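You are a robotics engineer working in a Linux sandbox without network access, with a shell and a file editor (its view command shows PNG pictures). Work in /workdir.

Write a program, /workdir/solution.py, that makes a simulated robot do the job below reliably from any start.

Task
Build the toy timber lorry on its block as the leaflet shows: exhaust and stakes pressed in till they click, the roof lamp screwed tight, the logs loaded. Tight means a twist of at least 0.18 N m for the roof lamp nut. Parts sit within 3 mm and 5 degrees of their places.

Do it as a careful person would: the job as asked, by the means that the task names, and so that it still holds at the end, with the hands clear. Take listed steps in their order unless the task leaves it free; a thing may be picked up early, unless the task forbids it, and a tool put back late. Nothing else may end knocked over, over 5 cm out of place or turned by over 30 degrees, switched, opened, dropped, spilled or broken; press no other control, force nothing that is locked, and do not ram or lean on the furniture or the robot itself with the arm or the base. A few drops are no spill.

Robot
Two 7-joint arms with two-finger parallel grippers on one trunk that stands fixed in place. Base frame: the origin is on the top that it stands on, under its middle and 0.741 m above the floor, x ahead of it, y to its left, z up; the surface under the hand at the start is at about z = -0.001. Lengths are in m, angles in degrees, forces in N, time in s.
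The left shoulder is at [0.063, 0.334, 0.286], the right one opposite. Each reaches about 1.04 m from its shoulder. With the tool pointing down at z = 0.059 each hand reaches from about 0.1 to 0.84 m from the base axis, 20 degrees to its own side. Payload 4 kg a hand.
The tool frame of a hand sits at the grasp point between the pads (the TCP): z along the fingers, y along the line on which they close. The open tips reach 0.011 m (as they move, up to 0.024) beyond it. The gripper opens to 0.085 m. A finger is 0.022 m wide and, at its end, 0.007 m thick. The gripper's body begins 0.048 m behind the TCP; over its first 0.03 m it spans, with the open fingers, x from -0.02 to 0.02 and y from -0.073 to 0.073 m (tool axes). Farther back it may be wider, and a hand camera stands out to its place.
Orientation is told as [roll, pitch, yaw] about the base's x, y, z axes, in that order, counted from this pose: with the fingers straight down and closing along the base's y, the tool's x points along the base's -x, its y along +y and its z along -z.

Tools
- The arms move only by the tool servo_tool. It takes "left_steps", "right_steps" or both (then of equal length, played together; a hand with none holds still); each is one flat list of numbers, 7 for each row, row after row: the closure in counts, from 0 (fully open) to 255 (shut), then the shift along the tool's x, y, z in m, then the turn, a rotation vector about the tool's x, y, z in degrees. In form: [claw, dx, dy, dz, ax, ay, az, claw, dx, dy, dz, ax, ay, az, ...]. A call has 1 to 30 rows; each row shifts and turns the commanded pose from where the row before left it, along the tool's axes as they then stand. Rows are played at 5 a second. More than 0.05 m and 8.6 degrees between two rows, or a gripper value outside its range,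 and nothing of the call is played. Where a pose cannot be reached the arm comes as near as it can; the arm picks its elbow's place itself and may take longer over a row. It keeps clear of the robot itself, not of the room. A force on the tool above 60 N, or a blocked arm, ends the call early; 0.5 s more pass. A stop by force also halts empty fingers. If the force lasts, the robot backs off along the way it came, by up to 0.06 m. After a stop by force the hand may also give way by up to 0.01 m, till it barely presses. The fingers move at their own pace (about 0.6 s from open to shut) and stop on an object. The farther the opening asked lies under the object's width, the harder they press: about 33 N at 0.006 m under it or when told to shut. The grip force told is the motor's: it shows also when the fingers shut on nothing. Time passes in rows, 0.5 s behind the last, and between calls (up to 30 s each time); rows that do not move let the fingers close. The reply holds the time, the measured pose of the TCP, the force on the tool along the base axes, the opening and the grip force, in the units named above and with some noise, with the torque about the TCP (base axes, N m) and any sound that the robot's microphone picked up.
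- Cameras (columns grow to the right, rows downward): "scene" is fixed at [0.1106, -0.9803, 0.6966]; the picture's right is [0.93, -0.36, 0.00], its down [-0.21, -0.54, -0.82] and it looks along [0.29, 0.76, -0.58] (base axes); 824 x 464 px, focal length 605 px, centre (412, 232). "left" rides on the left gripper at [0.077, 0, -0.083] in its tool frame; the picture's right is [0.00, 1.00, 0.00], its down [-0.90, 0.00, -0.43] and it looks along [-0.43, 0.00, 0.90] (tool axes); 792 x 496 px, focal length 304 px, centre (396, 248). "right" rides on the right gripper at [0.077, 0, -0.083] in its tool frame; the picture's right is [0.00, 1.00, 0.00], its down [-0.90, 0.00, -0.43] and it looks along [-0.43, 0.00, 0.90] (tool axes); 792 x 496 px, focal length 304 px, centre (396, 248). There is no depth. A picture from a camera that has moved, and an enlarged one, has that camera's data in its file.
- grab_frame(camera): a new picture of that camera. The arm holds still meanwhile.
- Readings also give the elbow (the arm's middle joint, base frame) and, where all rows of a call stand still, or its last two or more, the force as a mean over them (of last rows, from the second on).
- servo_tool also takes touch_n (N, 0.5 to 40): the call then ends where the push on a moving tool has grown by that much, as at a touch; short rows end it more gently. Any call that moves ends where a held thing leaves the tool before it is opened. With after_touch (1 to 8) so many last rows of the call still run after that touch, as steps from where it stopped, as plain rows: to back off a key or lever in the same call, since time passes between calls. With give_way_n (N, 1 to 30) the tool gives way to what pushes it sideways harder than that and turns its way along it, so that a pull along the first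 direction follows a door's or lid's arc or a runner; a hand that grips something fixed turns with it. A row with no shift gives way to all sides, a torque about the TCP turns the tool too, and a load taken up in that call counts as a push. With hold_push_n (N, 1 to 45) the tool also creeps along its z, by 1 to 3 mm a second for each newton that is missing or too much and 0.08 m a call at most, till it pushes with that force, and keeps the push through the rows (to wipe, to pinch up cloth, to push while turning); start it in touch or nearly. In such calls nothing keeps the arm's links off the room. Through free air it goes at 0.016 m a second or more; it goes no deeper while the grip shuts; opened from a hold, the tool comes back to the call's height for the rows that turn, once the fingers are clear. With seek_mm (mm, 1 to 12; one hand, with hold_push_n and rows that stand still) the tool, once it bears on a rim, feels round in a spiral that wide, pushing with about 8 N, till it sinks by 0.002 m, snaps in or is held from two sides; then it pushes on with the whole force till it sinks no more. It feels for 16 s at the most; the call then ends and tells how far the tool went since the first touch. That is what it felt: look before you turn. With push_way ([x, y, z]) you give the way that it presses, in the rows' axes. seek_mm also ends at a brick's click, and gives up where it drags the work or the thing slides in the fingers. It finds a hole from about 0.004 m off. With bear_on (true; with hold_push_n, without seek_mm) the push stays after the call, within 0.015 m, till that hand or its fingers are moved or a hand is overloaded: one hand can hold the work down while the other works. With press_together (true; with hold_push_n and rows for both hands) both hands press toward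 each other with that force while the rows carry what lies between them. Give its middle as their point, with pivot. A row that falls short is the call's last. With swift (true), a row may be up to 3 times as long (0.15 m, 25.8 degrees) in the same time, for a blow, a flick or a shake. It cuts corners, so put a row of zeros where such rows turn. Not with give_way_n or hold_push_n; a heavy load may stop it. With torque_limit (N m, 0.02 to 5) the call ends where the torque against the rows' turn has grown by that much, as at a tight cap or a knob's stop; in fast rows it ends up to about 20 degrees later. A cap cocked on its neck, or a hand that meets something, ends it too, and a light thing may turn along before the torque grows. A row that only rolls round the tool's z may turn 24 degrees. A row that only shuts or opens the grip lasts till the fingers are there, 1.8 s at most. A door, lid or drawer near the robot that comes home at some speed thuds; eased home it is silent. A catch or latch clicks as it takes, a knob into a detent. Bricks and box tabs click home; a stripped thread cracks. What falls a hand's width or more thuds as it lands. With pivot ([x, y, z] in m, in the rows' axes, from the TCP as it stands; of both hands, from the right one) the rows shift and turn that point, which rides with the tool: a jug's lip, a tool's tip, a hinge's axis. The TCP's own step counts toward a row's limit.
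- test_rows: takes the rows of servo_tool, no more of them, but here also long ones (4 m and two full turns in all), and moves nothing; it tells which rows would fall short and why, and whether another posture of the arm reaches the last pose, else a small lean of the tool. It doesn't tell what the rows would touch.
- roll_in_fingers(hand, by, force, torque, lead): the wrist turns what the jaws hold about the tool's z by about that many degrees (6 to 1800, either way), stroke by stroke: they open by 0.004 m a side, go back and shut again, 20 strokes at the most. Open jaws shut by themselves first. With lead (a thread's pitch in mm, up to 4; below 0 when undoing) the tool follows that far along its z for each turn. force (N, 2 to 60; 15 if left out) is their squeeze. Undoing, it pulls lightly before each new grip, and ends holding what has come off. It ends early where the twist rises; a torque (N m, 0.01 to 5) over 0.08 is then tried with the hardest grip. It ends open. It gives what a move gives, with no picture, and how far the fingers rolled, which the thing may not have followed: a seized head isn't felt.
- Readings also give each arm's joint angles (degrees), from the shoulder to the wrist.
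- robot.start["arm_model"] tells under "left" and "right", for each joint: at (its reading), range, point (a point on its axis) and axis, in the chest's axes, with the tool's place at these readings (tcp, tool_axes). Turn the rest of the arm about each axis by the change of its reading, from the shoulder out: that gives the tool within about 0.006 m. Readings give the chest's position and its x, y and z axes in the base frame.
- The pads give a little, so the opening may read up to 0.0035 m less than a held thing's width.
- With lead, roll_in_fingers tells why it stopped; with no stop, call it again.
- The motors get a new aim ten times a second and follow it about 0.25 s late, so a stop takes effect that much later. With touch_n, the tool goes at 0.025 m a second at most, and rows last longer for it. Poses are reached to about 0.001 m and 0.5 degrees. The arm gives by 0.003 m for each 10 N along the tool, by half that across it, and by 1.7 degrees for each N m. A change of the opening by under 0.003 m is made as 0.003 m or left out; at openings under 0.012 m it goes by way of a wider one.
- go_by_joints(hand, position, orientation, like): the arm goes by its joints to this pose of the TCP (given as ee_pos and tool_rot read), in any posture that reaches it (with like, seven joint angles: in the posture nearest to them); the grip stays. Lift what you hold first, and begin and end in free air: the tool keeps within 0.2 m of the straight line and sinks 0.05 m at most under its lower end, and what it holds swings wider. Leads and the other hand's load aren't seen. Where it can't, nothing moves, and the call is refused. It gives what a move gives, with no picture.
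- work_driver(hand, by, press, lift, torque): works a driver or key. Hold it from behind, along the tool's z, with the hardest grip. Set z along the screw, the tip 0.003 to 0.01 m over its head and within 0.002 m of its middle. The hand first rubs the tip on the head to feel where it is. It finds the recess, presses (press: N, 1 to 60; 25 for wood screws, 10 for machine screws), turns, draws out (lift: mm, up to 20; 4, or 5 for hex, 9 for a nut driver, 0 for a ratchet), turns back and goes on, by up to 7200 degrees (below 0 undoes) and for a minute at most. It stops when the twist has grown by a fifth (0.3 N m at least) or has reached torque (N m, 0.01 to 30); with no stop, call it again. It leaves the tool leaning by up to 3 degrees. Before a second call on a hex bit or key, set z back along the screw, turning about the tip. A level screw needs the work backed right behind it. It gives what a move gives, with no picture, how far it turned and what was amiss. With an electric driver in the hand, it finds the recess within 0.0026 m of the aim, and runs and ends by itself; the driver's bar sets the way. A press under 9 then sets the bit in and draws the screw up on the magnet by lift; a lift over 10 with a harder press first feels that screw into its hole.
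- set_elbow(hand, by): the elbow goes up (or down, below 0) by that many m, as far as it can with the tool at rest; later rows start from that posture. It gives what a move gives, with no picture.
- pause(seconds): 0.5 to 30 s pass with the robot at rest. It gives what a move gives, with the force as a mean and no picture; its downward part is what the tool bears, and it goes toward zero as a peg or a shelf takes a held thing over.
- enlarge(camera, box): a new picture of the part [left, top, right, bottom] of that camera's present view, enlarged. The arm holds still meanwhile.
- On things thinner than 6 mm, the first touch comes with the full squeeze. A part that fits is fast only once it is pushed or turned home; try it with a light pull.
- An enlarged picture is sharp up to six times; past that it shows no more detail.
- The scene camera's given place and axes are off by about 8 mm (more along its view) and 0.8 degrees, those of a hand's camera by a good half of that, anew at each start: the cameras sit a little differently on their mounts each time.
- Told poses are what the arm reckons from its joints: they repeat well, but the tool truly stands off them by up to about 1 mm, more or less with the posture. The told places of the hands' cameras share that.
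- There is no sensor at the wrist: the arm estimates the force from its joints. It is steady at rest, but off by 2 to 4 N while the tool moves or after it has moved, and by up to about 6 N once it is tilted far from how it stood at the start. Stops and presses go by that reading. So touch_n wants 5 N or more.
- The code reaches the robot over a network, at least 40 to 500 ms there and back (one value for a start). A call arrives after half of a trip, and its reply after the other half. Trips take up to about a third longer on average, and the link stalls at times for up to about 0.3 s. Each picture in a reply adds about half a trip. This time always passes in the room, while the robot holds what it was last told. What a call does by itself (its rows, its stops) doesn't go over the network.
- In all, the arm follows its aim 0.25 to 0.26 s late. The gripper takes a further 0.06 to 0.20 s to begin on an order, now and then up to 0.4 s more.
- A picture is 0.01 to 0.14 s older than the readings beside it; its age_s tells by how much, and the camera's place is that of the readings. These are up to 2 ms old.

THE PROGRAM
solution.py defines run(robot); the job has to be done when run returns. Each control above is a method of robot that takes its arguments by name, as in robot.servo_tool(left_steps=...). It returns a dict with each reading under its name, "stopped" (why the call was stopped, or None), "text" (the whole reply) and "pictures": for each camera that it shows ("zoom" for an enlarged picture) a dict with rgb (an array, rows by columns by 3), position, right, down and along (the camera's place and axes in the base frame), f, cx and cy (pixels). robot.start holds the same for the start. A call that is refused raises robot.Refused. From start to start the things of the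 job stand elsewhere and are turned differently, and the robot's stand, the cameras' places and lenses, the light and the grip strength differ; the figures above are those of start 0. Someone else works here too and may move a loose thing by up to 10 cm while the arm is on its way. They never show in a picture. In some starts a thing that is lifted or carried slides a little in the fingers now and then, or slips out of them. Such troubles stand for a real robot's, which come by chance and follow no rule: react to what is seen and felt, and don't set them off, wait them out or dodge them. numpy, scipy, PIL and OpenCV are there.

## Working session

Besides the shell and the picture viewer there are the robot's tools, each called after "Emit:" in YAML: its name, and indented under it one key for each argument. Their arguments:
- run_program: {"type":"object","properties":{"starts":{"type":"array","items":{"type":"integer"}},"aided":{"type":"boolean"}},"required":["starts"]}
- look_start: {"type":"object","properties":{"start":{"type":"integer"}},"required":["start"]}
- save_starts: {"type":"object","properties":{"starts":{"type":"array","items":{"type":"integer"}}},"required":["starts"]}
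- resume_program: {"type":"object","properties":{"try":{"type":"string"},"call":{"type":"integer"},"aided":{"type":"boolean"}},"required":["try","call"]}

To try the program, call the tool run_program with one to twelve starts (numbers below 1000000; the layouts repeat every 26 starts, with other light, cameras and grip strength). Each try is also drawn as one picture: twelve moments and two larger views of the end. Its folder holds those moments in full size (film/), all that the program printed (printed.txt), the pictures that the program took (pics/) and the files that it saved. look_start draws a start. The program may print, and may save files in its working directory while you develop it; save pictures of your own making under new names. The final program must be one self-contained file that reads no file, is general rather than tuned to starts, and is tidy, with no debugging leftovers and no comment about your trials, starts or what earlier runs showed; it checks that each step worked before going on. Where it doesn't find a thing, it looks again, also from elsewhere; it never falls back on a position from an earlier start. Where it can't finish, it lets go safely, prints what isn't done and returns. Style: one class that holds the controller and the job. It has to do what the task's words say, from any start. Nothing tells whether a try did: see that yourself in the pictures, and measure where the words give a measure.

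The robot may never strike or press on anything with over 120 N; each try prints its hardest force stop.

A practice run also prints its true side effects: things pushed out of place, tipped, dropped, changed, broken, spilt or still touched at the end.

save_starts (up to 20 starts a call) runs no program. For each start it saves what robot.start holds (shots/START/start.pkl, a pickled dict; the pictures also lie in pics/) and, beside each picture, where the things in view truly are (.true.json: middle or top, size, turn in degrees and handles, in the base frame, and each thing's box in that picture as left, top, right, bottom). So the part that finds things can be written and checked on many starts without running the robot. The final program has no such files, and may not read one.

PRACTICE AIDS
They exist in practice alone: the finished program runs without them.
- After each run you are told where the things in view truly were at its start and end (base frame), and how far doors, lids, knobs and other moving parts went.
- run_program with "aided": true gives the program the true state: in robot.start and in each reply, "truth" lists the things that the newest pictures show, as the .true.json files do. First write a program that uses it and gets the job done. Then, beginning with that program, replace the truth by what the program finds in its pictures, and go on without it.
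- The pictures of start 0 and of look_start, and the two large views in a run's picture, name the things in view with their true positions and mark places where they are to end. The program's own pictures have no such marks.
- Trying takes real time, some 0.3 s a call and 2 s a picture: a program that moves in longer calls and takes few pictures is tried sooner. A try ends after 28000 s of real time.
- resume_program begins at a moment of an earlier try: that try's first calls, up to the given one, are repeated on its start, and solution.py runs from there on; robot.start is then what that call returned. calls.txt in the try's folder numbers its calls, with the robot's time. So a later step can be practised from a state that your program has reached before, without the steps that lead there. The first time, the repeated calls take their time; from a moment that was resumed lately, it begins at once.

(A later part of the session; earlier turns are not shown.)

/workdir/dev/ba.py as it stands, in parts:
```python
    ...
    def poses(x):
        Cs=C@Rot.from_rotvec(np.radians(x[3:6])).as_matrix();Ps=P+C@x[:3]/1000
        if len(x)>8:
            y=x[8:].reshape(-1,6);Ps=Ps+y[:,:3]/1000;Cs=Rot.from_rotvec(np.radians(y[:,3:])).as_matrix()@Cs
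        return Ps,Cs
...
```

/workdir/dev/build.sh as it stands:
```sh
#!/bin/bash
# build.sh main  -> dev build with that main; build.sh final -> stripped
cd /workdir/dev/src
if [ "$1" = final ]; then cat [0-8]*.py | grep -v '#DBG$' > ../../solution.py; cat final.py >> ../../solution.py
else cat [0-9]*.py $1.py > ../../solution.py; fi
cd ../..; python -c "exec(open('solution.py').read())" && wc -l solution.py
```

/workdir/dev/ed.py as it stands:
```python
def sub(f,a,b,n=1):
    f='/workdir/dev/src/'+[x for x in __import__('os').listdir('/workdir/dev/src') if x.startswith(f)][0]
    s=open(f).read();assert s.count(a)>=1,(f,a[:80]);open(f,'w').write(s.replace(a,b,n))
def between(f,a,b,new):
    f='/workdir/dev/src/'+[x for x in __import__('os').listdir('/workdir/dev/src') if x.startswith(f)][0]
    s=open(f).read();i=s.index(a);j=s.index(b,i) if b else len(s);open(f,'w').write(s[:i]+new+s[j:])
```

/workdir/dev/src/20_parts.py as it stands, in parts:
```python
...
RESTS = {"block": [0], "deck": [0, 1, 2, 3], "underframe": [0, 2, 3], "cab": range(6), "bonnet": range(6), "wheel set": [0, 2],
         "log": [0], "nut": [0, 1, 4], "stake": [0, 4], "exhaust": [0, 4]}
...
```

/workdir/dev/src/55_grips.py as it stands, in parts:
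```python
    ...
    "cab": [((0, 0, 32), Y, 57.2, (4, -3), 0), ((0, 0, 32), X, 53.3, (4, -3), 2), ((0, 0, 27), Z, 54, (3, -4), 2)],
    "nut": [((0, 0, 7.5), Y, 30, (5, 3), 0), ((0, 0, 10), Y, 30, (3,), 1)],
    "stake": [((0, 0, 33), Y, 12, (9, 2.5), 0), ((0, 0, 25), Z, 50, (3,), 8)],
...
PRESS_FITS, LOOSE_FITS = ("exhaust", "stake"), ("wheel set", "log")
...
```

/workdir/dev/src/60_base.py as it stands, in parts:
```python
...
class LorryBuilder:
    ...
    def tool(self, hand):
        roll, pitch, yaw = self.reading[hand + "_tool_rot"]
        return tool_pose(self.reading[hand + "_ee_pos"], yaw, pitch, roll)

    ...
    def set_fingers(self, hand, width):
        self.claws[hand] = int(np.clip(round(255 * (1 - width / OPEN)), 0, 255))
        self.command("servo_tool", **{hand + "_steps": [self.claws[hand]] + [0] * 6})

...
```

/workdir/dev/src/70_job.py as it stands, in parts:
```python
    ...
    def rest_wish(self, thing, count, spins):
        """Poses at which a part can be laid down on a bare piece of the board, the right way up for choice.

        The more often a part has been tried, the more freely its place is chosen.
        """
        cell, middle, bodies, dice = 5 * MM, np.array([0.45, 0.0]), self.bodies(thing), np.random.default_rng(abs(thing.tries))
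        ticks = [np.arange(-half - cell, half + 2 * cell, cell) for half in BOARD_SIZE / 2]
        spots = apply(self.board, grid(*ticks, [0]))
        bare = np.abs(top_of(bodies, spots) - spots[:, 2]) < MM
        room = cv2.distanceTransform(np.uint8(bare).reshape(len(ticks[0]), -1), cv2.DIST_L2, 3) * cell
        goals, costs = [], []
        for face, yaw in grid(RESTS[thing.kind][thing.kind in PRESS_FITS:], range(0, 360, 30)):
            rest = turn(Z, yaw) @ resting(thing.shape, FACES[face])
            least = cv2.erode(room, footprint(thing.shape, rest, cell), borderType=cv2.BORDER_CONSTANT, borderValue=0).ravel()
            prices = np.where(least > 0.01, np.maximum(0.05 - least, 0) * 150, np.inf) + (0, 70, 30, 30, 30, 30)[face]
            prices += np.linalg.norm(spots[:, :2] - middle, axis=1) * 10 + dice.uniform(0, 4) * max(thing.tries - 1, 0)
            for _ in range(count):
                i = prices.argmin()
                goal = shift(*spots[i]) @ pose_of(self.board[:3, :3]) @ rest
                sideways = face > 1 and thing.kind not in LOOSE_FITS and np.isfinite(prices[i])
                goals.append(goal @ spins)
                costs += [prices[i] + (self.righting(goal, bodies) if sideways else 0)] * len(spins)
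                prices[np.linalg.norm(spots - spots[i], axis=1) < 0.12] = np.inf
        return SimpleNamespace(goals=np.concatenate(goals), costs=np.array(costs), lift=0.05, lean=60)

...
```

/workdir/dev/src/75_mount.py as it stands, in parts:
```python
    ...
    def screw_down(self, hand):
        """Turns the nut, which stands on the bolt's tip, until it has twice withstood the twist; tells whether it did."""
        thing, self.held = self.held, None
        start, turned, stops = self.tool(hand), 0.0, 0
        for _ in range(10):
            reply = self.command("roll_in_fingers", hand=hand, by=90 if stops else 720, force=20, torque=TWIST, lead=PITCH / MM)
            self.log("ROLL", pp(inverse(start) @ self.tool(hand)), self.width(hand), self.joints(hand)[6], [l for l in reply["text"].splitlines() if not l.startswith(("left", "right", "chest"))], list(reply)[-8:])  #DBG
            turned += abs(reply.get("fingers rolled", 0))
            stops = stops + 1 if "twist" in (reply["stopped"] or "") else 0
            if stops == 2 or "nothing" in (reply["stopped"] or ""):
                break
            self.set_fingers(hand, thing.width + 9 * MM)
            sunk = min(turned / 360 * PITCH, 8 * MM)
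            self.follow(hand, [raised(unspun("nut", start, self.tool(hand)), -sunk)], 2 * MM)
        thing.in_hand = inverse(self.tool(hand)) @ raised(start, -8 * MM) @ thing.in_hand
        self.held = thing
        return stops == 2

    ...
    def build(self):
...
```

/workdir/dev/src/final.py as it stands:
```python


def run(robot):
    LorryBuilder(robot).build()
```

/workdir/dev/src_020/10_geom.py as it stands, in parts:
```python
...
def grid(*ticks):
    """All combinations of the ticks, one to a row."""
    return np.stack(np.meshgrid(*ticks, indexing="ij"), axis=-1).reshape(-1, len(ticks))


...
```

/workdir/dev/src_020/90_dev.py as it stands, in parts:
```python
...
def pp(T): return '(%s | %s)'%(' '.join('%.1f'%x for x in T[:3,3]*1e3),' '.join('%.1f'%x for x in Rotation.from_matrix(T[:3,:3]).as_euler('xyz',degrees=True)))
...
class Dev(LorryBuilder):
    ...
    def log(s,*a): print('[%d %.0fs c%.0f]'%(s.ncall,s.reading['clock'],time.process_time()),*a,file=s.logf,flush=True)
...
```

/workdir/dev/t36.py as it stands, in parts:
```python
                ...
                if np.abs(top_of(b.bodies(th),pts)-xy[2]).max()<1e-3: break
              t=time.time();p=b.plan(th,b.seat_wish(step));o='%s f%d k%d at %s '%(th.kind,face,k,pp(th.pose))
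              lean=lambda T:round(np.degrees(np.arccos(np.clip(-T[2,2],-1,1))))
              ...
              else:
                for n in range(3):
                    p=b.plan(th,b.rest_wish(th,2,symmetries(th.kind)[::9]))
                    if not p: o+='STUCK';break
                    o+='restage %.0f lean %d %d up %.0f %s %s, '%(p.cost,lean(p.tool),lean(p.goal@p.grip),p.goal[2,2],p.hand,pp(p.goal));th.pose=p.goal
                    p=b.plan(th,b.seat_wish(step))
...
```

```bash
cd /workdir/dev; cat > p.py <<'E'
from ed import *
sub('70',"grid(RESTS[thing.kind][thing.kind in PRESS_FITS:], range(0, 360, 30))","grid(RESTS[thing.kind], range(0, 360, 30))")
sub('70',"np.inf) + (0, 70, 30, 30, 30, 30)[face]\n","np.inf) + face_costs[face]\n")
sub('70',"        goals, costs = [], []\n        for face, yaw","        goals, costs, face_costs = [], [], (70 * (thing.kind in PRESS_FITS), 70, 30, 30, 30, 30)\n        for face, yaw")
E
PYTHONPATH=. python p.py; sed -i "s/for n in range(3):/for n in range(4):\n                    th.tries+=1/" t36.py;  sed -i "1a import warnings;warnings.filterwarnings('ignore',message='Gimbal')" t36.py; sed -i "s/ %s %s, '%(p.cost,lean(p.tool),lean(p.goal@p.grip),p.goal\[2,2\],p.hand,pp(p.goal))/ %s %s, '%(p.cost,lean(p.tool),lean(p.goal@p.grip),p.goal[2,2],p.hand[0],(p.goal[:2,3]*1e3).round())/; s/,k,pp(th.pose))/,k,(th.pose[:2,3]*1e3).round())/" t36.py; (timeout 560 python t36.py 1 7 11 12 13 > o1.txt 2>&1 &) ; timeout 560 python t36.py 1 9 0 5 6 > o2.txt 2>&1; sleep 15; cat o1.txt o2.txt
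```

```text
7 underframe f3 k199 at [520.  25.] direct 15 lean 30 60 0s
7 exhaust f4 k3 at [319.  -9.] restage 36 lean 0 0 up 0 r [332.   1.], direct 10 lean 45 45 2s
7 bonnet f4 k1 at [382. -46.] restage 38 lean 0 0 up 0 l [354.   9.], direct 11 lean 45 45 3s
7 cab f3 k0 at [219. -19.] restage 11 lean 30 60 up 1 l [350.   7.], direct 0 lean 0 0 2s
7 stake f4 k2 at [ 551. -176.] restage 46 lean 10 0 up 0 r [352.  12.], direct 11 lean 45 45 5s
7 stake f4 k0 at [ 684. -175.] restage 44 lean 0 0 up 0 r [352.  12.], direct 11 lean 45 45 4s
7 stake f4 k9 at [ 507. -152.] restage 49 lean 5 15 up 0 r [352.  12.], direct 11 lean 45 45 11s
7 stake f4 k0 at [ 664. -179.] restage 48 lean 5 15 up 0 r [405.  36.], direct 12 lean 45 45 13s
11 underframe f2 k103 at [ 482. -128.] direct 17 lean 60 30 0s
11 exhaust f4 k2 at [368. 208.] restage 49 lean 15 15 up 0 r [ 471. -153.], direct 11 lean 45 45 11s
11 bonnet f1 k0 at [414. 174.] restage 45 lean 45 45 up 0 l [424. 162.], restage 36 lean 0 0 up 0 r [448.  16.], direct 12 lean 45 45 4s
11 cab f5 k4 at [369. 149.] restage 9 lean 30 60 up 1 r [387. 191.], direct 0 lean 0 0 1s
11 stake f4 k10 at [ 260. -186.] restage 37 lean 0 0 up 0 l [ 454. -163.], direct 12 lean 45 45 5s
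11 stake f4 k0 at [ 274. -143.] restage 37 lean 0 0 up 0 l [ 454. -163.], direct 12 lean 45 45 2s
11 stake f4 k0 at [ 412. -170.] restage 45 lean 0 0 up 0 l [ 454. -163.], direct 11 lean 45 45 8s
11 stake f4 k0 at [ 360. -164.] restage 37 lean 0 0 up 0 l [ 454. -163.], direct 12 lean 45 45 2s
12 underframe f2 k158 at [483.  89.] direct 17 lean 45 45 0s
Traceback (most recent call last):
  File "/workdir/dev/t36.py", line 22, in <module>
    th.tries+=1
    ^^^^^^^^
AttributeError: 'types.SimpleNamespace' object has no attribute 'tries'
9 underframe f3 k24 at [408.  -1.] restage 23 lean 30 60 up 1 r [370. -78.], direct 4 lean 0 0 1s
9 exhaust f4 k1 at [506. 218.] restage 41 lean 15 15 up 0 l [445. -37.], direct 11 lean 45 45 4s
9 bonnet f4 k0 at [337. 255.] restage 35 lean 0 0 up 0 r [466.  -3.], restage 15 lean 30 60 up 1 l [452.  -0.], direct 0 lean 0 0 4s
9 cab f5 k0 at [406. 240.] restage 37 lean 0 0 up 0 r [447. -28.], direct 9 lean 30 60 1s
9 nut f4 k1 at [427. 207.] restage 48 lean 36 30 up 0 l [422. -86.], restage 11 lean 60 30 up 1 l [435. -69.], direct 1 lean 0 0 20s
9 stake f4 k4 at [265. -33.] restage 36 lean 0 0 up 0 l [447. -28.], direct 12 lean 45 45 2s
9 stake f4 k0 at [233.   9.] restage 37 lean 0 0 up 0 l [447. -28.], direct 12 lean 45 45 2s
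9 stake f4 k0 at [323. -77.] restage 37 lean 0 0 up 0 l [447. -28.], direct 11 lean 45 45 2s
9 stake f4 k0 at [ 238. -162.] direct 11 lean 60 30 2s
0 underframe f3 k74 at [413. -78.] restage 39 lean 0 0 up 0 l [478.  36.], restage 18 lean 45 45 up 1 l [465.   2.], direct 0 lean 0 0 2s
0 exhaust f4 k2 at [464. 247.] direct 11 lean 45 45 0s
0 bonnet f5 k10 at [258.  -8.] restage 35 lean 0 0 up 0 l [464.   9.], direct 9 lean 30 60 2s
0 cab f2 k3 at [395. 246.] direct 14 lean 45 45 0s
0 nut f4 k1 at [400.  99.] restage 10 lean 30 60 up 1 r [465.   0.], direct 1 lean 0 0 12s
0 stake f4 k4 at [ 275. -216.] restage 45 lean 0 0 up 0 l [452.  27.], direct 12 lean 45 45 6s
0 stake f4 k0 at [ 275. -240.] restage 47 lean 5 15 up 0 l [451. -31.], direct 11 lean 45 45 9s
0 stake f4 k4 at [ 304. -321.] restage 36 lean 0 0 up 0 l [452.  27.], direct 11 lean 45 45 2s
0 stake f4 k6 at [ 337. -306.] restage 38 lean 0 0 up 0 l [452.  27.], direct 11 lean 45 45 5s
5 underframe f3 k32 at [396.  49.] direct 17 lean 30 60 0s
5 exhaust f4 k0 at [448. 157.] direct 12 lean 45 45 1s
5 bonnet f4 k4 at [351. 197.] restage 11 lean 30 60 up 1 r [410. 195.], direct 0 lean 0 0 1s
5 cab f2 k3 at [432. 167.] restage 37 lean 0 0 up 0 r [391. 171.], direct 14 lean 60 30 1s
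5 nut f1 k3 at [322. 292.] restage 41 lean 60 30 up 0 r [430.  11.], restage 39 lean 30 30 up 0 l [425.  -8.], restage 43 lean 30 30 up 0 l [430. -10.], restage 42 lean 30 30 up 0 r [425.  -8.],  18s
5 stake f4 k10 at [ 244. -131.] restage 42 lean 10 0 up 0 l [430.  29.], direct 12 lean 45 45 3s
5 stake f4 k4 at [ 234. -122.] restage 43 lean 0 0 up 0 l [430.  29.], direct 12 lean 45 45 7s
5 stake f4 k1 at [ 287. -208.] restage 37 lean 0 0 up 0 l [430.  29.], direct 12 lean 45 45 3s
5 stake f4 k2 at [ 310. -170.] restage 38 lean 0 0 up 0 l [430.  29.], direct 13 lean 45 45 4s
6 underframe f2 k17 at [ 352. -133.] restage 22 lean 30 60 up 1 l [222. 202.], direct 3 lean 0 0 1s
6 exhaust f4 k4 at [340. 128.] restage 37 lean 0 0 up 0 r [361. -20.], direct 12 lean 45 45 2s
6 bonnet f4 k2 at [252.  22.] restage 9 lean 45 45 up 1 r [320.  44.], direct 1 lean 0 0 1s
6 cab f2 k2 at [367. -63.] restage 38 lean 0 0 up 0 r [288.  35.], restage 12 lean 60 30 up 1 l [307.  55.], direct 1 lean 0 0 3s
6 nut f1 k1 at [283.  -4.] restage 43 lean 60 30 up 0 r [333.  21.], restage 12 lean 60 30 up 1 r [340.  14.], direct 2 lean 0 0 12s
6 stake f4 k0 at [ 313. -333.] restage 43 lean 10 0 up 0 l [371. -53.], direct 12 lean 60 30 3s
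6 stake f4 k0 at [ 298. -299.] STUCK 10s
6 stake f4 k0 at [ 313. -353.] restage 38 lean 0 0 up 0 l [371. -53.], direct 12 lean 45 45 2s
6 stake f4 k0 at [ 293. -425.] restage 41 lean 15 15 up 0 r [371. -53.], direct 12 lean 60 30 3s
```

```bash
cd /workdir/dev; cat > p.py <<'E'
from ed import *
sub('55',"((0, 0, 10), Y, 30, (3,), 1)]","((0, 0, 10), Y, 30, (3,), 1), ((0, 0, 13), Y, 30, (4,), 4)]")
E
PYTHONPATH=. python p.py
cat > src/drop.py <<'E'

class Dropper(Dev):
    def __init__(s,robot):
        super().__init__(robot)
        s.rng=np.random.default_rng(int(abs(robot.start['left_ee_pos'][0])*1e4))
        s.todrop=set(s.rng.choice(16,NDROP,replace=False).tolist())|set(ALSO);s.log('WILL DROP',sorted(s.todrop))
    def follow(s,hand,poses,*a,**k):
        i=sum(bool(st.part) for st in s.steps)
        if s.held and s.held.hand==hand and i in s.todrop and len(poses)>3 and not a and not k:
            s.todrop.discard(i);n=s.rng.integers(2,len(poses))
            super().follow(hand,poses[:n]);s.log('FORCED DROP',s.held.kind,pp(s.tool(hand)@s.held.in_hand))
            s.set_fingers(hand,s.held.width+.006);s.set_fingers(hand,0)
            return 'the held thing left the tool'
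        return super().follow(hand,poses,*a,**k)
NDROP,ALSO=2,[10]
def run(robot):
    b=Dropper(robot)
    try: b.build()
    except Exception:
        import traceback;b.log(traceback.format_exc());print('CRASH')
    finally: pickle.dump(list(b.truth.values()),open('truth.pkl','wb'))
E
./build.sh main
```

```text
2009 solution.py
```

Emit:
run_program:
  starts: [2,4,6,11]
  aided: true

```text
start 2: the program ran to its end; ended at 1810 s after 779 calls; force stops 0; side effects: none; picture: runs/023_start2/film.png
truly, at the start (base frame, m): building block middle [0.329, -0.007, 0.023], turned -92.0 degrees; lorry underframe middle [0.434, -0.012, 0.053], turned 82.0 degrees; lorry wheel set middle [0.371, 0.177, 0.027], turned -50.0 degrees; lorry wheel set middle [0.412, 0.382, 0.027], turned -86.0 degrees; lorry wheel set middle [0.208, 0.341, 0.027], turned -174.0 degrees; lorry deck middle [0.222, -0.004, 0.014], turned -92.0 degrees; lorry bonnet middle [0.161, 0.169, 0.013], turned 12.0 degrees; lorry cab middle [0.476, 0.216, 0.031], turned -73.0 degrees; toy log middle [0.379, -0.381, 0.012], turned -33.0 degrees; toy log middle [0.122, -0.049, 0.002], turned 52.0 degrees; toy log middle [0.499, -0.291, 0.012], turned -130.0 degrees; roof lamp nut middle [0.267, 0.382, 0.016], turned -30.0 degrees; yellow log stake middle [0.244, -0.189, 0.031], turned -92.0 degrees; yellow log stake middle [0.243, -0.233, 0.031], turned -92.0 degrees; yellow log stake middle [0.242, -0.277, 0.031], turned -92.0 degrees; yellow log stake middle [0.24, -0.321, 0.031], turned -92.0 degrees
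truly, at the end (base frame, m): building block middle [0.329, -0.007, 0.023], turned -92.0 degrees; lorry underframe middle [0.33, -0.007, 0.083], turned -91.0 degrees; lorry wheel set middle [0.33, 0.065, 0.049], turned -91.0 degrees; lorry wheel set middle [0.328, -0.089, 0.049], turned -90.0 degrees; lorry wheel set middle [0.328, -0.037, 0.049], turned -91.0 degrees; lorry deck middle [0.329, -0.007, 0.066], turned -91.0 degrees; lorry bonnet middle [0.332, 0.09, 0.082], turned -91.0 degrees; lorry cab middle [0.33, 0.039, 0.095], turned -91.0 degrees; toy log middle [0.319, -0.064, 0.076], turned 89.0 degrees; toy log middle [0.122, -0.049, 0.002], turned 52.0 degrees; toy log middle [0.336, -0.064, 0.076], turned -91.0 degrees; roof lamp nut middle [0.331, 0.043, 0.134], turned -37.0 degrees; yellow log stake middle [0.352, -0.027, 0.083], turned -150.0 degrees; yellow log stake middle [0.306, -0.026, 0.083], turned 49.0 degrees; yellow log stake middle [0.35, -0.101, 0.083], turned -32.0 degrees; yellow log stake middle [0.304, -0.1, 0.083], turned 115.0 degrees
Not done: log (the log is not where it was)

start 4: the program ran to its end; ended at 2436 s after 1091 calls; force stops 0; side effects: none; picture: runs/023_start4/film.png
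truly, at the start (base frame, m): building block middle [0.351, -0.181, 0.024], turned -75.0 degrees; lorry underframe middle [0.467, -0.151, 0.054], turned -75.0 degrees; lorry wheel set middle [0.15, -0.094, 0.023], turned -80.0 degrees; lorry wheel set middle [0.164, 0.043, 0.023], turned -73.0 degrees; lorry wheel set middle [0.261, 0.233, 0.023], turned 81.0 degrees; lorry deck middle [0.193, -0.281, 0.013], turned -100.0 degrees; lorry bonnet middle [0.38, 0.196, 0.019], turned -139.0 degrees; lorry cab middle [0.125, 0.212, 0.028], turned -79.0 degrees; toy log middle [0.368, -0.588, 0.013], turned -111.0 degrees; toy log middle [0.242, -0.481, 0.003], turned 90.0 degrees; toy log middle [0.475, -0.51, 0.013], turned -13.0 degrees; roof lamp nut middle [0.424, 0.031, 0.017], turned -162.0 degrees; yellow log stake middle [0.321, -0.381, 0.032], turned -75.0 degrees; yellow log stake middle [0.332, -0.423, 0.032], turned -75.0 degrees; yellow log stake middle [0.343, -0.466, 0.032], turned -75.0 degrees; yellow log stake middle [0.355, -0.508, 0.032], turned -75.0 degrees
truly, at the end (base frame, m): building block middle [0.351, -0.181, 0.024], turned -75.0 degrees; lorry underframe middle [0.351, -0.182, 0.084], turned -75.0 degrees; lorry wheel set middle [0.333, -0.112, 0.05], turned -76.0 degrees; lorry wheel set middle [0.359, -0.211, 0.05], turned -76.0 degrees; lorry wheel set middle [0.372, -0.261, 0.05], turned -76.0 degrees; lorry deck middle [0.351, -0.182, 0.067], turned -76.0 degrees; lorry bonnet middle [0.327, -0.088, 0.083], turned -75.0 degrees; lorry cab middle [0.34, -0.138, 0.096], turned -76.0 degrees; toy log middle [0.368, -0.588, 0.013], turned -111.0 degrees; toy log middle [0.242, -0.481, 0.003], turned 90.0 degrees; toy log middle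 [0.475, -0.51, 0.013], turned -13.0 degrees; roof lamp nut middle [0.339, -0.133, 0.135], turned 91.0 degrees; yellow log stake middle [0.379, -0.195, 0.084], turned -106.0 degrees; yellow log stake middle [0.355, -0.195, 0.075], turned -2.0 degrees; yellow log stake middle [0.334, -0.207, 0.084], turned -28.0 degrees; yellow log stake middle [0.329, -0.18, 0.077], turned -163.0 degrees
Not done: stake (the stake is not where it was), stake, log, log, log

start 6: the program ran to its end; ended at 600 s after 265 calls; force stops 0; side effects: none; picture: runs/023_start6/film.png
truly, at the start (base frame, m): building block middle [0.28, -0.163, 0.025], turned -73.0 degrees; lorry underframe middle [0.394, -0.127, 0.055], turned -73.0 degrees; lorry wheel set middle [0.216, 0.102, 0.028], turned -70.0 degrees; lorry wheel set middle [0.038, 0.186, 0.023], turned -101.0 degrees; lorry deck middle [0.15, -0.266, 0.015], turned 100.0 degrees; lorry bonnet middle [0.31, 0.04, 0.019], turned -7.0 degrees; lorry cab middle [0.434, 0.165, 0.022], turned 114.0 degrees; toy log middle [0.371, -0.532, 0.013], turned -10.0 degrees; toy log middle [0.254, -0.571, 0.013], turned -90.0 degrees; toy log middle [0.482, -0.377, 0.014], turned 97.0 degrees; roof lamp nut middle [0.382, 0.192, 0.01], turned -84.0 degrees; yellow log stake middle [0.258, -0.364, 0.032], turned -73.0 degrees; yellow log stake middle [0.272, -0.406, 0.032], turned -73.0 degrees; yellow log stake middle [0.285, -0.448, 0.032], turned -73.0 degrees; yellow log stake middle [0.298, -0.49, 0.032], turned -73.0 degrees; exhaust stack middle [0.321, 0.164, 0.045], turned -73.0 degrees
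truly, at the end (base frame, m): building block middle [0.28, -0.163, 0.025], turned -73.0 degrees; lorry underframe middle [0.28, -0.163, 0.085], turned -73.0 degrees; lorry wheel set middle [0.288, -0.193, 0.05], turned 107.0 degrees; lorry wheel set middle [0.258, -0.095, 0.05], turned -73.0 degrees; lorry wheel set middle [0.303, -0.242, 0.05], turned -73.0 degrees; lorry deck middle [0.15, -0.266, 0.015], turned 100.0 degrees; lorry bonnet middle [0.31, 0.04, 0.019], turned -7.0 degrees; lorry cab middle [0.434, 0.165, 0.022], turned 114.0 degrees; toy log middle [0.371, -0.532, 0.013], turned -10.0 degrees; toy log middle [0.254, -0.571, 0.013], turned -90.0 degrees; toy log middle [0.482, -0.377, 0.014], turned 97.0 degrees; roof lamp nut middle [0.382, 0.192, 0.01], turned -84.0 degrees; yellow log stake middle [0.258, -0.364, 0.032], turned -73.0 degrees; yellow log stake middle [0.272, -0.406, 0.032], turned -73.0 degrees; yellow log stake middle [0.285, -0.448, 0.032], turned -73.0 degrees; yellow log stake middle [0.298, -0.49, 0.032], turned -73.0 degrees
Not done: deck (the deck lies where no hand can grip it), exhaust, bonnet, cab, nut, stake, stake, stake, stake, log, log, log

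start 11: the program ran to its end; ended at 2494 s after 918 calls; force stops 0; side effects: none; picture: runs/023_start11/film.png
truly, at the start (base frame, m): building block middle [0.344, -0.025, 0.028], turned -83.0 degrees; lorry underframe middle [0.454, -0.103, 0.058], turned 96.0 degrees; lorry wheel set middle [0.228, 0.394, 0.027], turned 128.0 degrees; lorry wheel set middle [0.083, 0.165, 0.022], turned 152.0 degrees; lorry deck middle [0.209, -0.08, 0.019], turned 99.0 degrees; lorry bonnet middle [0.433, 0.143, 0.023], turned 36.0 degrees; lorry cab middle [0.323, 0.189, 0.036], turned -40.0 degrees; toy log middle [0.31, -0.416, 0.017], turned -21.0 degrees; toy log middle [0.172, -0.35, 0.007], turned 95.0 degrees; toy log middle [0.48, -0.316, 0.018], turned 118.0 degrees; yellow log stake middle [0.277, -0.227, 0.036], turned -82.0 degrees; yellow log stake middle [0.283, -0.27, 0.036], turned -82.0 degrees; yellow log stake middle [0.289, -0.314, 0.036], turned -82.0 degrees; yellow log stake middle [0.295, -0.357, 0.036], turned -82.0 degrees; exhaust stack middle [0.426, 0.283, 0.049], turned -82.0 degrees; timber lorry leaflet middle [0.648, -0.002, 0.131], turned -85.0 degrees
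truly, at the end (base frame, m): building block middle [0.344, -0.025, 0.028], turned -83.0 degrees; lorry underframe middle [0.344, -0.025, 0.088], turned -83.0 degrees; lorry wheel set middle [0.336, 0.047, 0.053], turned 97.0 degrees; lorry wheel set middle [0.355, -0.106, 0.053], turned -83.0 degrees; lorry wheel set middle [0.348, -0.055, 0.053], turned 97.0 degrees; lorry deck middle [0.344, -0.025, 0.071], turned -83.0 degrees; lorry bonnet middle [0.333, 0.071, 0.086], turned -83.0 degrees; lorry cab middle [0.339, 0.02, 0.099], turned -84.0 degrees; toy log middle [0.342, -0.082, 0.081], turned 97.0 degrees; toy log middle [0.172, -0.35, 0.007], turned 95.0 degrees; toy log middle [0.36, -0.081, 0.081], turned 97.0 degrees; roof lamp nut middle [0.338, 0.024, 0.138], turned -176.0 degrees; yellow log stake middle [0.369, -0.042, 0.087], turned 135.0 degrees; yellow log stake middle [0.324, -0.048, 0.087], turned -34.0 degrees; yellow log stake middle [0.378, -0.116, 0.087], turned 127.0 degrees; yellow log stake middle [0.332, -0.121, 0.088], turned 96.0 degrees
Not done: log (the log lies where no hand can grip it)
```

```bash
cd /workdir; for s in 2 4 6 11; do echo "== $s"; grep -n 'TROUBLE\|DROPPED\|Error\|put down\|by joints\|unwind\|elbow' runs/023_start$s/log.txt | cut -c1-170 | head -16; done
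```

```text
== 2
1:[3 5s c0] elbow right [ -5.8  17.4 -22.   81.    6.4  82.8 163.9] [-0.009  0.038  0.003]
10:[32 80s c3] elbow left [ 37.1  25.5 -29.9  69.7  -8.7  74.   58.2] [-0.053 -0.03   0.007]
136:[252 488s c41] elbow right [ 58.1  34.6 -18.1  97.8  13.3  50.3 110. ] [-0.052  0.018  0.006]
176:[323 607s c46] unwind right [ -6.2  14.3  53.9  86.9 -11.6  84.4  15.1]
182:[336 641s c51] elbow right [ 61.8  46.6 -19.3  78.2  31.1  34.6  71.3] [-0.059  0.017  0.008]
188:[352 671s c56] put down at (446.8 1.4 2.9 | 0.0 -0.0 -151.6) tool (451.8 4.1 33.8 | 180.0 15.0 28.4)
209:[390 790s c66] ROLL (0.2 -0.8 1.1 | 0.5 -0.1 179.9) 0.0445 -175.5 ['clock: 790.3', 'fingers rolled: 720.0', 'strokes: 5'] ['right_joint angles', 'right_elbow', 'chest
210:[393 852s c66] ROLL (0.9 -0.4 4.7 | 0.5 0.5 180.0) 0.0445 -175.5 ['clock: 852.2', 'fingers rolled: 720.0', 'strokes: 5'] ['right_joint angles', 'right_elbow', 'chest 
211:[396 914s c66] ROLL (0.9 -0.2 6.7 | -0.2 0.4 -179.9) 0.0445 -175.4 ['clock: 914.1', 'fingers rolled: 720.0', 'strokes: 5'] ['right_joint angles', 'right_elbow', 'ches
213:[399 937s c66] ROLL (-0.7 -0.4 7.8 | -0.1 0.2 7.2) 0.0445 -32.0 ['clock: 936.8', 'fingers rolled: 2.0', 'strokes: 2', 'stopped: the twist at the wrist rose to the tor
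215:[402 950s c66] ROLL (-0.7 -0.3 7.9 | -0.1 0.1 11.3) 0.0445 -35.7 ['clock: 950.4', 'fingers rolled: 2.0', 'strokes: 2', 'stopped: the twist at the wrist rose to the to
219:[409 964s c67] unwind right [ -7.2  15.1  53.3  86.6 -12.4  84.5  15.9]
245:[454 1034s c68] elbow left [ 53.   47.1 -20.3  70.5  16.1  65.2  17.3] [-0.055 -0.025  0.009]
295:[535 1155s c71] elbow left [ 58.   42.3  -2.9  75.1   2.   62.7 110.2] [-0.011 -0.007  0.001]
310:[556 1193s c72] unwind left [ -2.4  16.9  61.1  86.8 -14.8  85.2  18.7]
319:[575 1226s c73] elbow right [ 31.1  23.2  -5.  106.    2.5  50.7  51.4] [-0.01   0.013  0.   ]
== 4
2:[8 21s c1] unwind left [ -1.4  16.1  61.7  86.8 -14.1  85.4  18.1]
9:[28 66s c2] elbow left [68.3 21.4  1.4 62.4 -4.2 88.1 22.6] [-0.004 -0.001 -0.001]
10:[30 76s c2] unwind left [ -8.5  14.4  50.7  86.3 -11.3  84.6  14.8]
72:[121 241s c50] DROPPED wheel set [ 0.287 -0.124  0.167]
75:[130 252s c51] TROUBLE the wheel set slipped out 
77:[132 255s c51] elbow left [ 29.   28.8 -13.2 103.7 -22.7  57.9  49.9] [-0.025 -0.029  0.003]
94:[164 304s c53] unwind left [-23.6  11.9  30.4  86.7  -6.3  83.    8.9]
100:[181 330s c54] TROUBLE the wheel set is not where it was 
102:[183 333s c54] elbow right [ 50.   53.2  -3.3  56.2 -24.6  74.4  32.6] [-0.012  0.008  0.   ]
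119:[215 383s c57] unwind right [-13.8  13.2  43.4  86.5  -9.2  84.   12.3]
122:[222 400s c58] elbow left [ 50.6  38.7 -22.1  74.2  11.7  57.1  28.5] [-0.056 -0.025  0.007]
170:[317 570s c63] elbow right [ 33.   25.5  -2.  109.1   1.1  45.6  69.2] [-0.006  0.009 -0.001]
182:[337 600s c65] elbow right [  75.5   37.4    5.3   86.5  -14.9   43.3 -140.4] [ 0.008 -0.003 -0.001]
214:[395 753s c76] ROLL (-0.3 0.1 2.4 | -0.6 -0.5 -0.1) 0.0445 -71.7 ['clock: 752.8', 'fingers rolled: 720.0', 'strokes: 6'] ['right_joint angles', 'right_elbow', 'chest 
215:[398 814s c76] ROLL (-0.3 0.3 4.2 | -0.0 0.1 0.2) 0.0445 -71.6 ['clock: 814.4', 'fingers rolled: 720.0', 'strokes: 6'] ['right_joint angles', 'right_elbow', 'chest po
216:[401 876s c76] ROLL (0.1 -0.4 8.3 | -0.9 0.4 0.5) 0.0445 -80.6 ['clock: 876.1', 'fingers rolled: 720.0', 'strokes: 6'] ['right_joint angles', 'right_elbow', 'chest po
== 6
1:[3 9s c0] unwind right [-21.1  12.1  33.4  86.5  -6.8  83.3   9.8]
3:[9 26s c1] unwind left [ -4.4  15.6  57.5  86.9 -13.2  84.8  17. ]
8:[21 54s c2] elbow right [ 61.9  10.3 -18.3  75.5  -4.9  91.6  69.8] [-0.024  0.005  0.001]
9:[23 66s c2] unwind right [-10.6  13.8  47.5  86.1 -10.1  84.6  13.6]
11:[29 83s c2] elbow left [ 57.1  23.7 -23.8  58.1   3.4  93.3  41.9] [-0.042 -0.011  0.004]
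13:[34 99s c2] unwind left [-21.3  12.2  33.3  86.1  -6.9  83.7   9.7]
35:[47 155s c33] elbow right [ 49.2  25.1 -23.2  89.9  21.5  90.2 102.4] [-0.05   0.02   0.005]
39:[52 172s c33] unwind right [-15.8  12.8  40.4  86.9  -8.1  83.4  11.4]
42:[59 188s c34] elbow left [ 30.9  44.7 -23.7  56.4  16.1  82.1  22.2] [-0.041 -0.041  0.009]
58:[96 258s c36] elbow right [ 53.3  25.7 -30.4 110.4  17.   49.4  17.2] [-0.073  0.015  0.009]
62:[107 275s c37] elbow right [ 53.5  38.5 -20.8  94.9  17.2  49.6  28.5] [-0.061  0.024  0.007]
76:[128 309s c38] elbow right [ 58.4  28.9 -14.6 102.4   1.1  48.7  79.2] [-0.04   0.014  0.002]
113:[191 420s c47] TROUBLE the deck lies where no hand can grip it 
121:[197 435s c49] TROUBLE the deck lies where no hand can grip it 
129:[203 450s c52] TROUBLE the deck lies where no hand can grip it 
137:[210 465s c54] TROUBLE the deck lies where no hand can grip it 
== 11
1:[3 5s c0] elbow right [  15.4   21.4   31.8   76.3  -11.1   85.4 -164.6] [-0.008 -0.048  0.005]
40:[64 180s c32] elbow left [ 44.3  29.4 -15.8 112.7  12.1  39.5  15.8] [-0.04  -0.026  0.004]
54:[96 238s c35] elbow right [ 53.3  41.8 -21.5  88.3  17.5  53.3  17.5] [-0.064  0.025  0.009]
68:[118 283s c36] elbow right [ 46.8  29.3 -25.9 118.3 -12.4  32.9  92.7] [-0.069  0.027  0.009]
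91:[162 359s c39] elbow right [  53.3   20.7   18.3  119.8   -9.5   40.9 -112.1] [ 0.02  -0.024  0.001]
122:[210 434s c39] unwind right [-21.9  12.3  32.5  86.1  -6.7  83.6   9.7]
173:[296 594s c43] unwind left [-21.6  12.1  33.1  86.5  -6.9  83.4  10. ]
223:[400 800s c62] put down at (413.8 157.8 7.6 | 0.0 -0.0 177.9) tool (408.7 158.0 38.3 | 180.0 -15.0 -2.1)
230:[414 835s c67] elbow right [ 41.2  40.  -11.6  83.2   8.7  57.7  93.1] [-0.029  0.025  0.003]
245:[439 922s c69] ROLL (0.2 -0.2 1.8 | 0.8 -0.3 -180.0) 0.0443 -70.2 ['clock: 922.5', 'fingers rolled: 720.0', 'strokes: 5'] ['right_joint angles', 'right_elbow', 'chest
246:[442 986s c69] ROLL (1.3 0.1 6.0 | 0.0 -0.2 -179.6) 0.0443 -71.1 ['clock: 985.5', 'fingers rolled: 720.0', 'strokes: 6'] ['right_joint angles', 'right_elbow', 'chest 
247:[445 1049s c69] ROLL (0.3 -0.4 8.2 | 0.4 -0.2 179.9) 0.0443 -70.4 ['clock: 1048.7', 'fingers rolled: 720.0', 'strokes: 6'] ['right_joint angles', 'right_elbow', 'ches
249:[448 1063s c69] ROLL (0.3 -0.1 7.8 | -0.1 0.0 -176.6) 0.0443 -74.0 ['clock: 1062.7', 'fingers rolled: 2.0', 'strokes: 2', 'stopped: the twist at the wrist rose to the
251:[451 1077s c69] ROLL (-0.1 -0.2 7.9 | -0.1 0.1 -171.4) 0.0443 -78.7 ['clock: 1076.8', 'fingers rolled: 2.0', 'strokes: 2', 'stopped: the twist at the wrist rose to th
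255:[458 1092s c70] unwind right [-11.   13.8  47.6  86.7 -10.4  84.1  13.8]
258:[465 1111s c70] elbow left [ 54.4  56.7 -20.7  48.   17.6  77.6  62.1] [-0.046 -0.022  0.009]
```

```bash
cd /workdir; cat > dev/q.sh <<'E'
#!/bin/bash
# q.sh RUN : troubles in short
for d in /workdir/runs/$1_*; do echo "== $(basename $d)"; grep -n 'TROUBLE\|DROP\|Error\|put down\|by joints' $d/log.txt | cut -c1-130 | head -${2:-10}; done
E
chmod +x dev/q.sh; sed -i 's/, self.joints(hand)\[6\], \[l for l in reply\["text"\].splitlines() if not l.startswith(("left", "right", "chest"))\], list(reply)\[-8:\])/, reply.get("fingers rolled"))/' dev/src/75_mount.py; sed -i '/self.log("elbow"/d' dev/src/60_base.py; n=$(grep -n '=== STEP log' runs/023_start2/log.txt | tail -1 | cut -d: -f1); sed -n "$n,+32p" runs/023_start2/log.txt | cut -c1-220
```

```text
[636 1389s c120] === STEP log [-0.057  0.     0.086]
[636 1389s c131] plan log NONE
[640 1407s c132] refit log (263.9 -423.6 -15.0 | -0.0 1.9 -2.5) share 0.98 colour 0.40 [(32, 0)] err [-115.1  -42.6  -27. ] yaw -149 tilt 11
[644 1412s c132] refit log (270.1 -420.5 -8.0 | -0.0 0.7 -1.9) share 0.56 colour 0.53 [(5, 0)] err [-108.9  -39.5  -20. ] yaw -149 tilt 11
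[644 1412s c142] plan log NONE
[644 1412s c152] plan log NONE
[644 1412s c162] plan log NONE
[644 1412s c172] plan log NONE
[644 1412s c172] TROUBLE the log lies where no hand can grip it 
[644 1412s c182] plan log NONE
[647 1447s c183] refit log (264.0 -420.3 -11.7 | 0.0 0.2 -1.7) share 0.97 colour 0.21 [(32, 0)] err [-115.   -39.3  -23.7] yaw -149 tilt 11
[651 1453s c183] refit log (256.5 -417.9 -12.1 | -0.0 0.4 -1.7) share 0.52 colour 0.78 [(1, 0)] err [-122.5  -36.9  -24.1] yaw -149 tilt 11
[651 1453s c193] plan log NONE
[651 1453s c203] plan log NONE
[651 1453s c213] plan log NONE
[651 1453s c223] plan log NONE
[651 1453s c223] TROUBLE the log lies where no hand can grip it 
[651 1453s c233] plan log NONE
[654 1487s c233] refit log (253.0 -412.8 11.1 | 0.0 0.0 -4.1) share 0.24 colour 0.09 [(-40, 0)] err [-125.   -30.8  -15.9] yaw -151 tilt 11
[657 1491s c234] found log (223.9 -422.2 1.1 | 0.1 0.3 -1.1) False err [-155.1  -41.2  -10.9] yaw -148 tilt 11
[661 1498s c235] refit log (222.7 -421.2 -7.6 | -0.0 10.0 3.3) share 0.73 colour 0.71 [(18, 0)] err [-156.3  -40.2  -19.6] yaw -144 tilt 11
[661 1498s c235] TROUBLE the log is not where it was 
[661 1498s c245] plan log NONE
[664 1515s c245] refit log (223.3 -421.0 -16.0 | -0.0 9.7 0.6) share 0.33 colour 0.57 [(-9, 0)] err [-155.7  -40.   -28. ] yaw -146 tilt 11
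[667 1519s c246] found log (417.3 -421.2 1.0 | -0.0 -0.1 -1.6) False err [ 38.3 -40.2 -11. ] yaw -149 tilt 11
[671 1525s c246] refit log (402.6 -427.8 -5.9 | 0.0 -0.6 -1.7) share 0.78 colour 0.66 [(22, 0)] err [ 23.6 -46.8 -17.9] yaw -149 tilt 11
[671 1525s c246] TROUBLE the log is not where it was 
[671 1525s c259] plan log NONE
[674 1542s c259] refit log (397.5 -420.4 1.7 | -0.0 -0.8 -1.4) share 0.84 colour 0.09 [(26, 0)] err [ 18.5 -39.4 -10.3] yaw -148 tilt 11
[677 1546s c259] refit log (395.5 -420.4 1.3 | -0.0 0.0 -1.6) share 0.58 colour 0.08 [(17, 0)] err [ 16.5 -39.4 -10.7] yaw -149 tilt 11
[680 1550s c261] found log (320.0 -425.2 1.1 | 0.0 -0.0 -1.9) False err [-59.  -44.2 -10.9] yaw -149 tilt 11
[684 1556s c261] refit log (335.6 -428.9 5.9 | 0.0 9.4 0.7) share 0.45 colour 0.53 [(-7, 0)] err [-43.4 -47.9  -6.1] yaw -146 tilt 11
[684 1556s c262] found log (488.7 -330.4 1.0 | 0.0 0.4 88.3) False err [-10.3 -39.4 -11. ] yaw 38 tilt 12
```

```bash
cd /workdir; sed -n '1,45p' runs/023_start2/log.txt | grep -v elbow | cut -c1-160; cat dev/t32.py; cd dev; python t32.py 3 0.6 023_start2/v000 023_start2/v001 023_start2/v002 023_start2/v003 023_start2/v004 023_start2/v005 023_start2/v006 023_start2/v007 023_start2/v008
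```

```text
[8 19s c1] pads right [ 1.338  4.475 -1.776 -0.076  0.018 -0.204] 0.9645204274175476 0.9674540177893298
[13 33s c1] pads left [-2.49   1.597  7.183  0.291 -0.363 -0.167] 0.94435408279239 0.9395241539375411
[13 33s c1] board [ 0.35 -0.02  0.01] [ -0.  -0. -93.] 0.8691703
[17 46s c2] board [0.35 0.   0.01] [  0.   0. -90.] 0.8722528
[22 64s c2] board [0.35 0.   0.01] [  0.   0. -90.] 0.8857212
[25 69s c2] board [0.35 0.   0.01] [  0.   0. -90.] 0.8898242
[28 73s c2] board [ 0.34 -0.01  0.01] [ -0.  -0. -93.] 0.89375025
[31 78s c3] board [ 0.34 -0.01  0.01] [ -0.  -0. -93.] 1.1091797
[37 96s c3] board [ 0.35 -0.01  0.01] [ -0.  -0. -93.] 1.1336569
[37 96s c4] board (343.5 -8.3 2.9 | -0.0 -0.0 -91.6) 0.8989251867186658 leaflet (4.0 193.3 -4.0 | 60.3 -0.0 1.8) 0.9700571958402893
[37 96s c7] found block (328.2 -5.5 2.0 | 0.4 0.2 88.5) True err [-0.6  1.5 -1.5] yaw 0 tilt 0
[37 96s c10] found deck (223.1 -4.4 4.7 | 0.7 0.5 88.5) True err [ 1.2 -0.3  1.2] yaw 0 tilt 0
[37 96s c14] found underframe (433.4 -11.3 4.5 | -0.3 -0.0 -98.0) True err [-0.3  0.7  1. ] yaw -0 tilt 0
[37 96s c16] found bonnet (164.1 169.4 -4.0 | 0.2 14.8 -168.2) True err [-1.2 -0.4 -3.8] yaw -0 tilt 16
[37 96s c18] found cab (476.1 215.2 2.5 | -0.0 0.3 106.8) True err [ 0.1 -0.6 -1.5] yaw -0 tilt 0
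[37 96s c21] found wheel set (370.1 176.6 25.3 | 0.3 -4.9 130.1) True err [-0.9 -0.4 -1.7] yaw 0 tilt 26
[37 96s c21] found wheel set (412.2 382.5 25.3 | -0.6 7.8 94.2) True err [ 0.2  0.5 -1.7] yaw 0 tilt 17
[37 96s c21] found wheel set (206.9 341.3 27.8 | -0.2 -7.9 6.1) True err [-1.1  0.3  0.8] yaw 0 tilt 28
[37 96s c24] found log (378.4 -380.3 13.7 | -25.4 -0.5 146.7) True err [-0.6  0.7  1.7] yaw -0 tilt 11
[37 96s c24] found log (498.7 -291.6 12.8 | -2.5 0.1 49.9) True err [-0.3 -0.6  0.8] yaw -0 tilt 11
[37 96s c24] found log (388.3 -387.6 9.5 | 12.3 0.2 146.8) True err [ 9.3 -6.6 -2.5] yaw -0 tilt 11
[37 96s c28] found nut (266.0 382.6 3.0 | 0.9 -0.9 -0.0) True err [-1.2  0.4 -1. ] yaw -150 tilt 0
[37 96s c28] found stake (243.5 -188.6 5.4 | -0.2 0.0 -91.6) True err [-0.5  0.4 -0.6] yaw -180 tilt 0
[37 96s c28] found stake (242.9 -234.6 5.3 | 0.0 -0.1 -91.6) True err [-0.1 -1.6 -0.7] yaw -180 tilt 0
[37 96s c28] found stake (240.9 -276.5 5.2 | -0.1 0.1 -91.6) True err [-1.   0.5 -0.8] yaw -180 tilt 0
[37 96s c28] found stake (239.8 -320.5 5.2 | -0.2 0.1 -91.6) True err [-0.2  0.5 -0.8] yaw -180 tilt 0
[37 96s c28] found exhaust (475.1 288.9 4.5 | 0.0 -0.0 -91.6) True 
[41 128s c28] refit block (328.4 -7.0 1.6 | 0.0 0.0 88.4) share 0.94 colour 0.87 [(221, 0), (187, 0)] err [-0.6 -0.  -1.9] yaw 0 tilt 0
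[45 135s c29] refit block (328.6 -6.2 2.6 | 0.0 0.0 88.4) share 0.95 colour 0.86 [(445, 0)] err [-0.4  0.8 -0.9] yaw 0 tilt 0
[45 135s c29] === STEP underframe [0.   0.   0.03]
[45 135s c29] plan underframe right 0.5 grip (5.0 0.0 28.1 | 180.0 0.0 0.0) pick (432.9 -16.3 32.5 | 179.7 -0.0 -98.0) put (328.8 -1.2 60.7 | -180.0 0.0 88.4) 5
[50 147s c29] refit underframe (434.3 -11.7 2.9 | -0.0 -0.0 -98.1) share 0.87 colour 0.80 [(186, 0), (-29, 0)] err [ 0.3  0.3 -0.6] yaw -0 tilt 0
[50 147s c29] plan underframe right 0.6 grip (5.0 0.0 28.1 | 180.0 0.0 0.0) pick (433.6 -16.7 31.0 | 180.0 -0.0 -98.1) put (328.8 -1.2 60.7 | -180.0 0.0 88.4) 5
[54 152s c30] refit underframe (434.3 -11.8 2.8 | 0.0 -0.0 -98.1) share 0.88 colour 0.83 [(380, 0)] err [ 0.3  0.2 -0.7] yaw -0 tilt 0
[54 152s c30] plan underframe right 0.6 grip (5.0 0.0 28.1 | 180.0 0.0 0.0) pick (433.5 -16.7 30.9 | -180.0 -0.0 -98.1) put (328.8 -1.2 60.7 | -180.0 0.0 88.4) 
[58 160s c30] gripped underframe width 40.0 of 40.0 off (-0.4 0.2 -0.4 | 0.3 0.2 -0.0) 30.6
[63 170s c30] in hand underframe (0.1 -0.1 0.1 | -0.3 -0.3 0.1) 0.89
[63 170s c30] lorry (-0.8 -0.1 0.2 | 0.1 -0.0 0.1) 0.92
[67 174s c30] in hand underframe (-0.0 -0.0 0.0 | 0.0 -0.0 -0.0) 0.90
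[67 174s c30] lorry (-0.5 0.3 -1.4 | 0.1 0.0 -0.0) 0.94
[70 180s c30]   > servo_tool | stopped in row 13 (right hand): TOUCH
[70 180s c30]   down (0.3 0.0 -1.6 | 0.0 -0.1 -0.0) [0.2, 0.5, 0.9]
[72 182s c30] in hand underframe (0.0 0.0 -0.1 | -0.0 0.0 -0.0) 0.90
from lib import *
ims=[]
for f in sys.argv[3:]:
    ims.append(cv2.imread('../runs/'+f+'.png'))
sheet(ims,int(sys.argv[1]),float(sys.argv[2]))
```

View /workdir/dev/m.png

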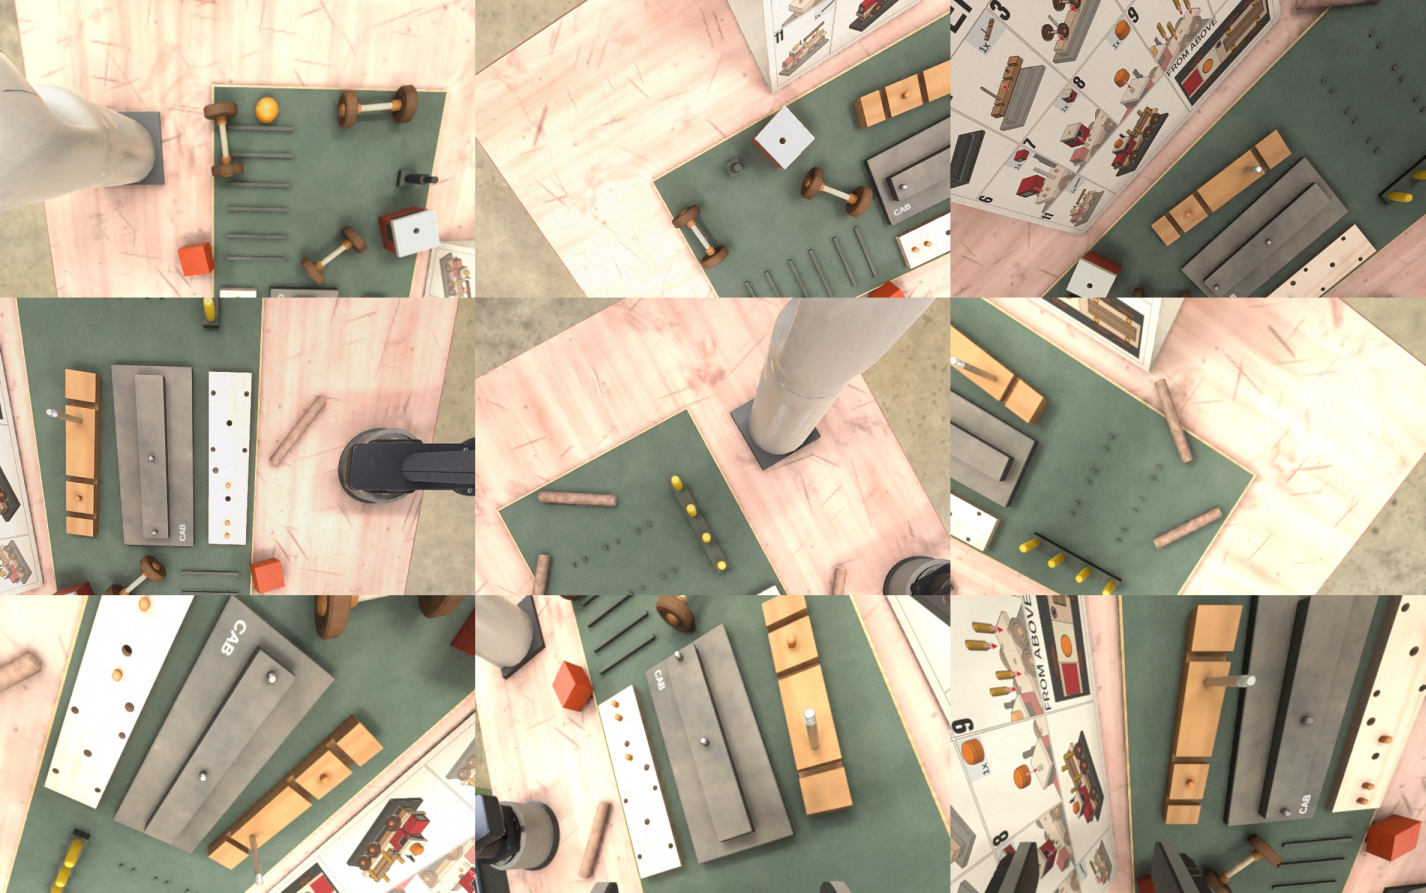

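```bash
cd /workdir; dev/q.sh 023 14 | sed -n '/start4/,/start6/p'; n=$(grep -n '=== STEP stake' runs/023_start4/log.txt | sed -n 2p | cut -d: -f1); sed -n "$n,+200p" runs/023_start4/log.txt | grep -v 'elbow\|unwind\|  >' | grep -n -A45 'DROPPED' | head -70 | cut -c1-200
```

```text
== 023_start4
72:[121 241s c50] DROPPED wheel set [ 0.287 -0.124  0.167]
75:[130 252s c51] TROUBLE the wheel set slipped out 
100:[181 330s c54] TROUBLE the wheel set is not where it was 
281:[518 1052s c83] TROUBLE the stake is not where it was 
393:[687 1262s c91] TROUBLE the stake does not go into its seat 
394:[689 1265s c91] put down at (427.4 -8.4 3.6 | 0.0 0.0 94.8) tool (427.0 -17.4 65.9 | -179.6 1.5 -85.2)
426:[766 1402s c97] TROUBLE the stake is not where it was 
437:[785 1443s c103] TROUBLE the stake is not where it was 
450:[812 1508s c112] TROUBLE the stake is not where it was 
472:[853 1615s c141] put down at (437.4 -9.9 9.6 | -36.6 -90.0 21.4) tool (405.4 -1.2 31.8 | 180.0 0.0 -15.2)
522:[946 1805s c179] TROUBLE the stake is not where it was 
537:[960 1854s c239] TROUBLE the stake lies where no hand can grip it 
552:[974 1923s c298] TROUBLE the stake lies where no hand can grip it 
558:[984 1965s c305] TROUBLE the stake is not where it was 
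== 023_start6
```

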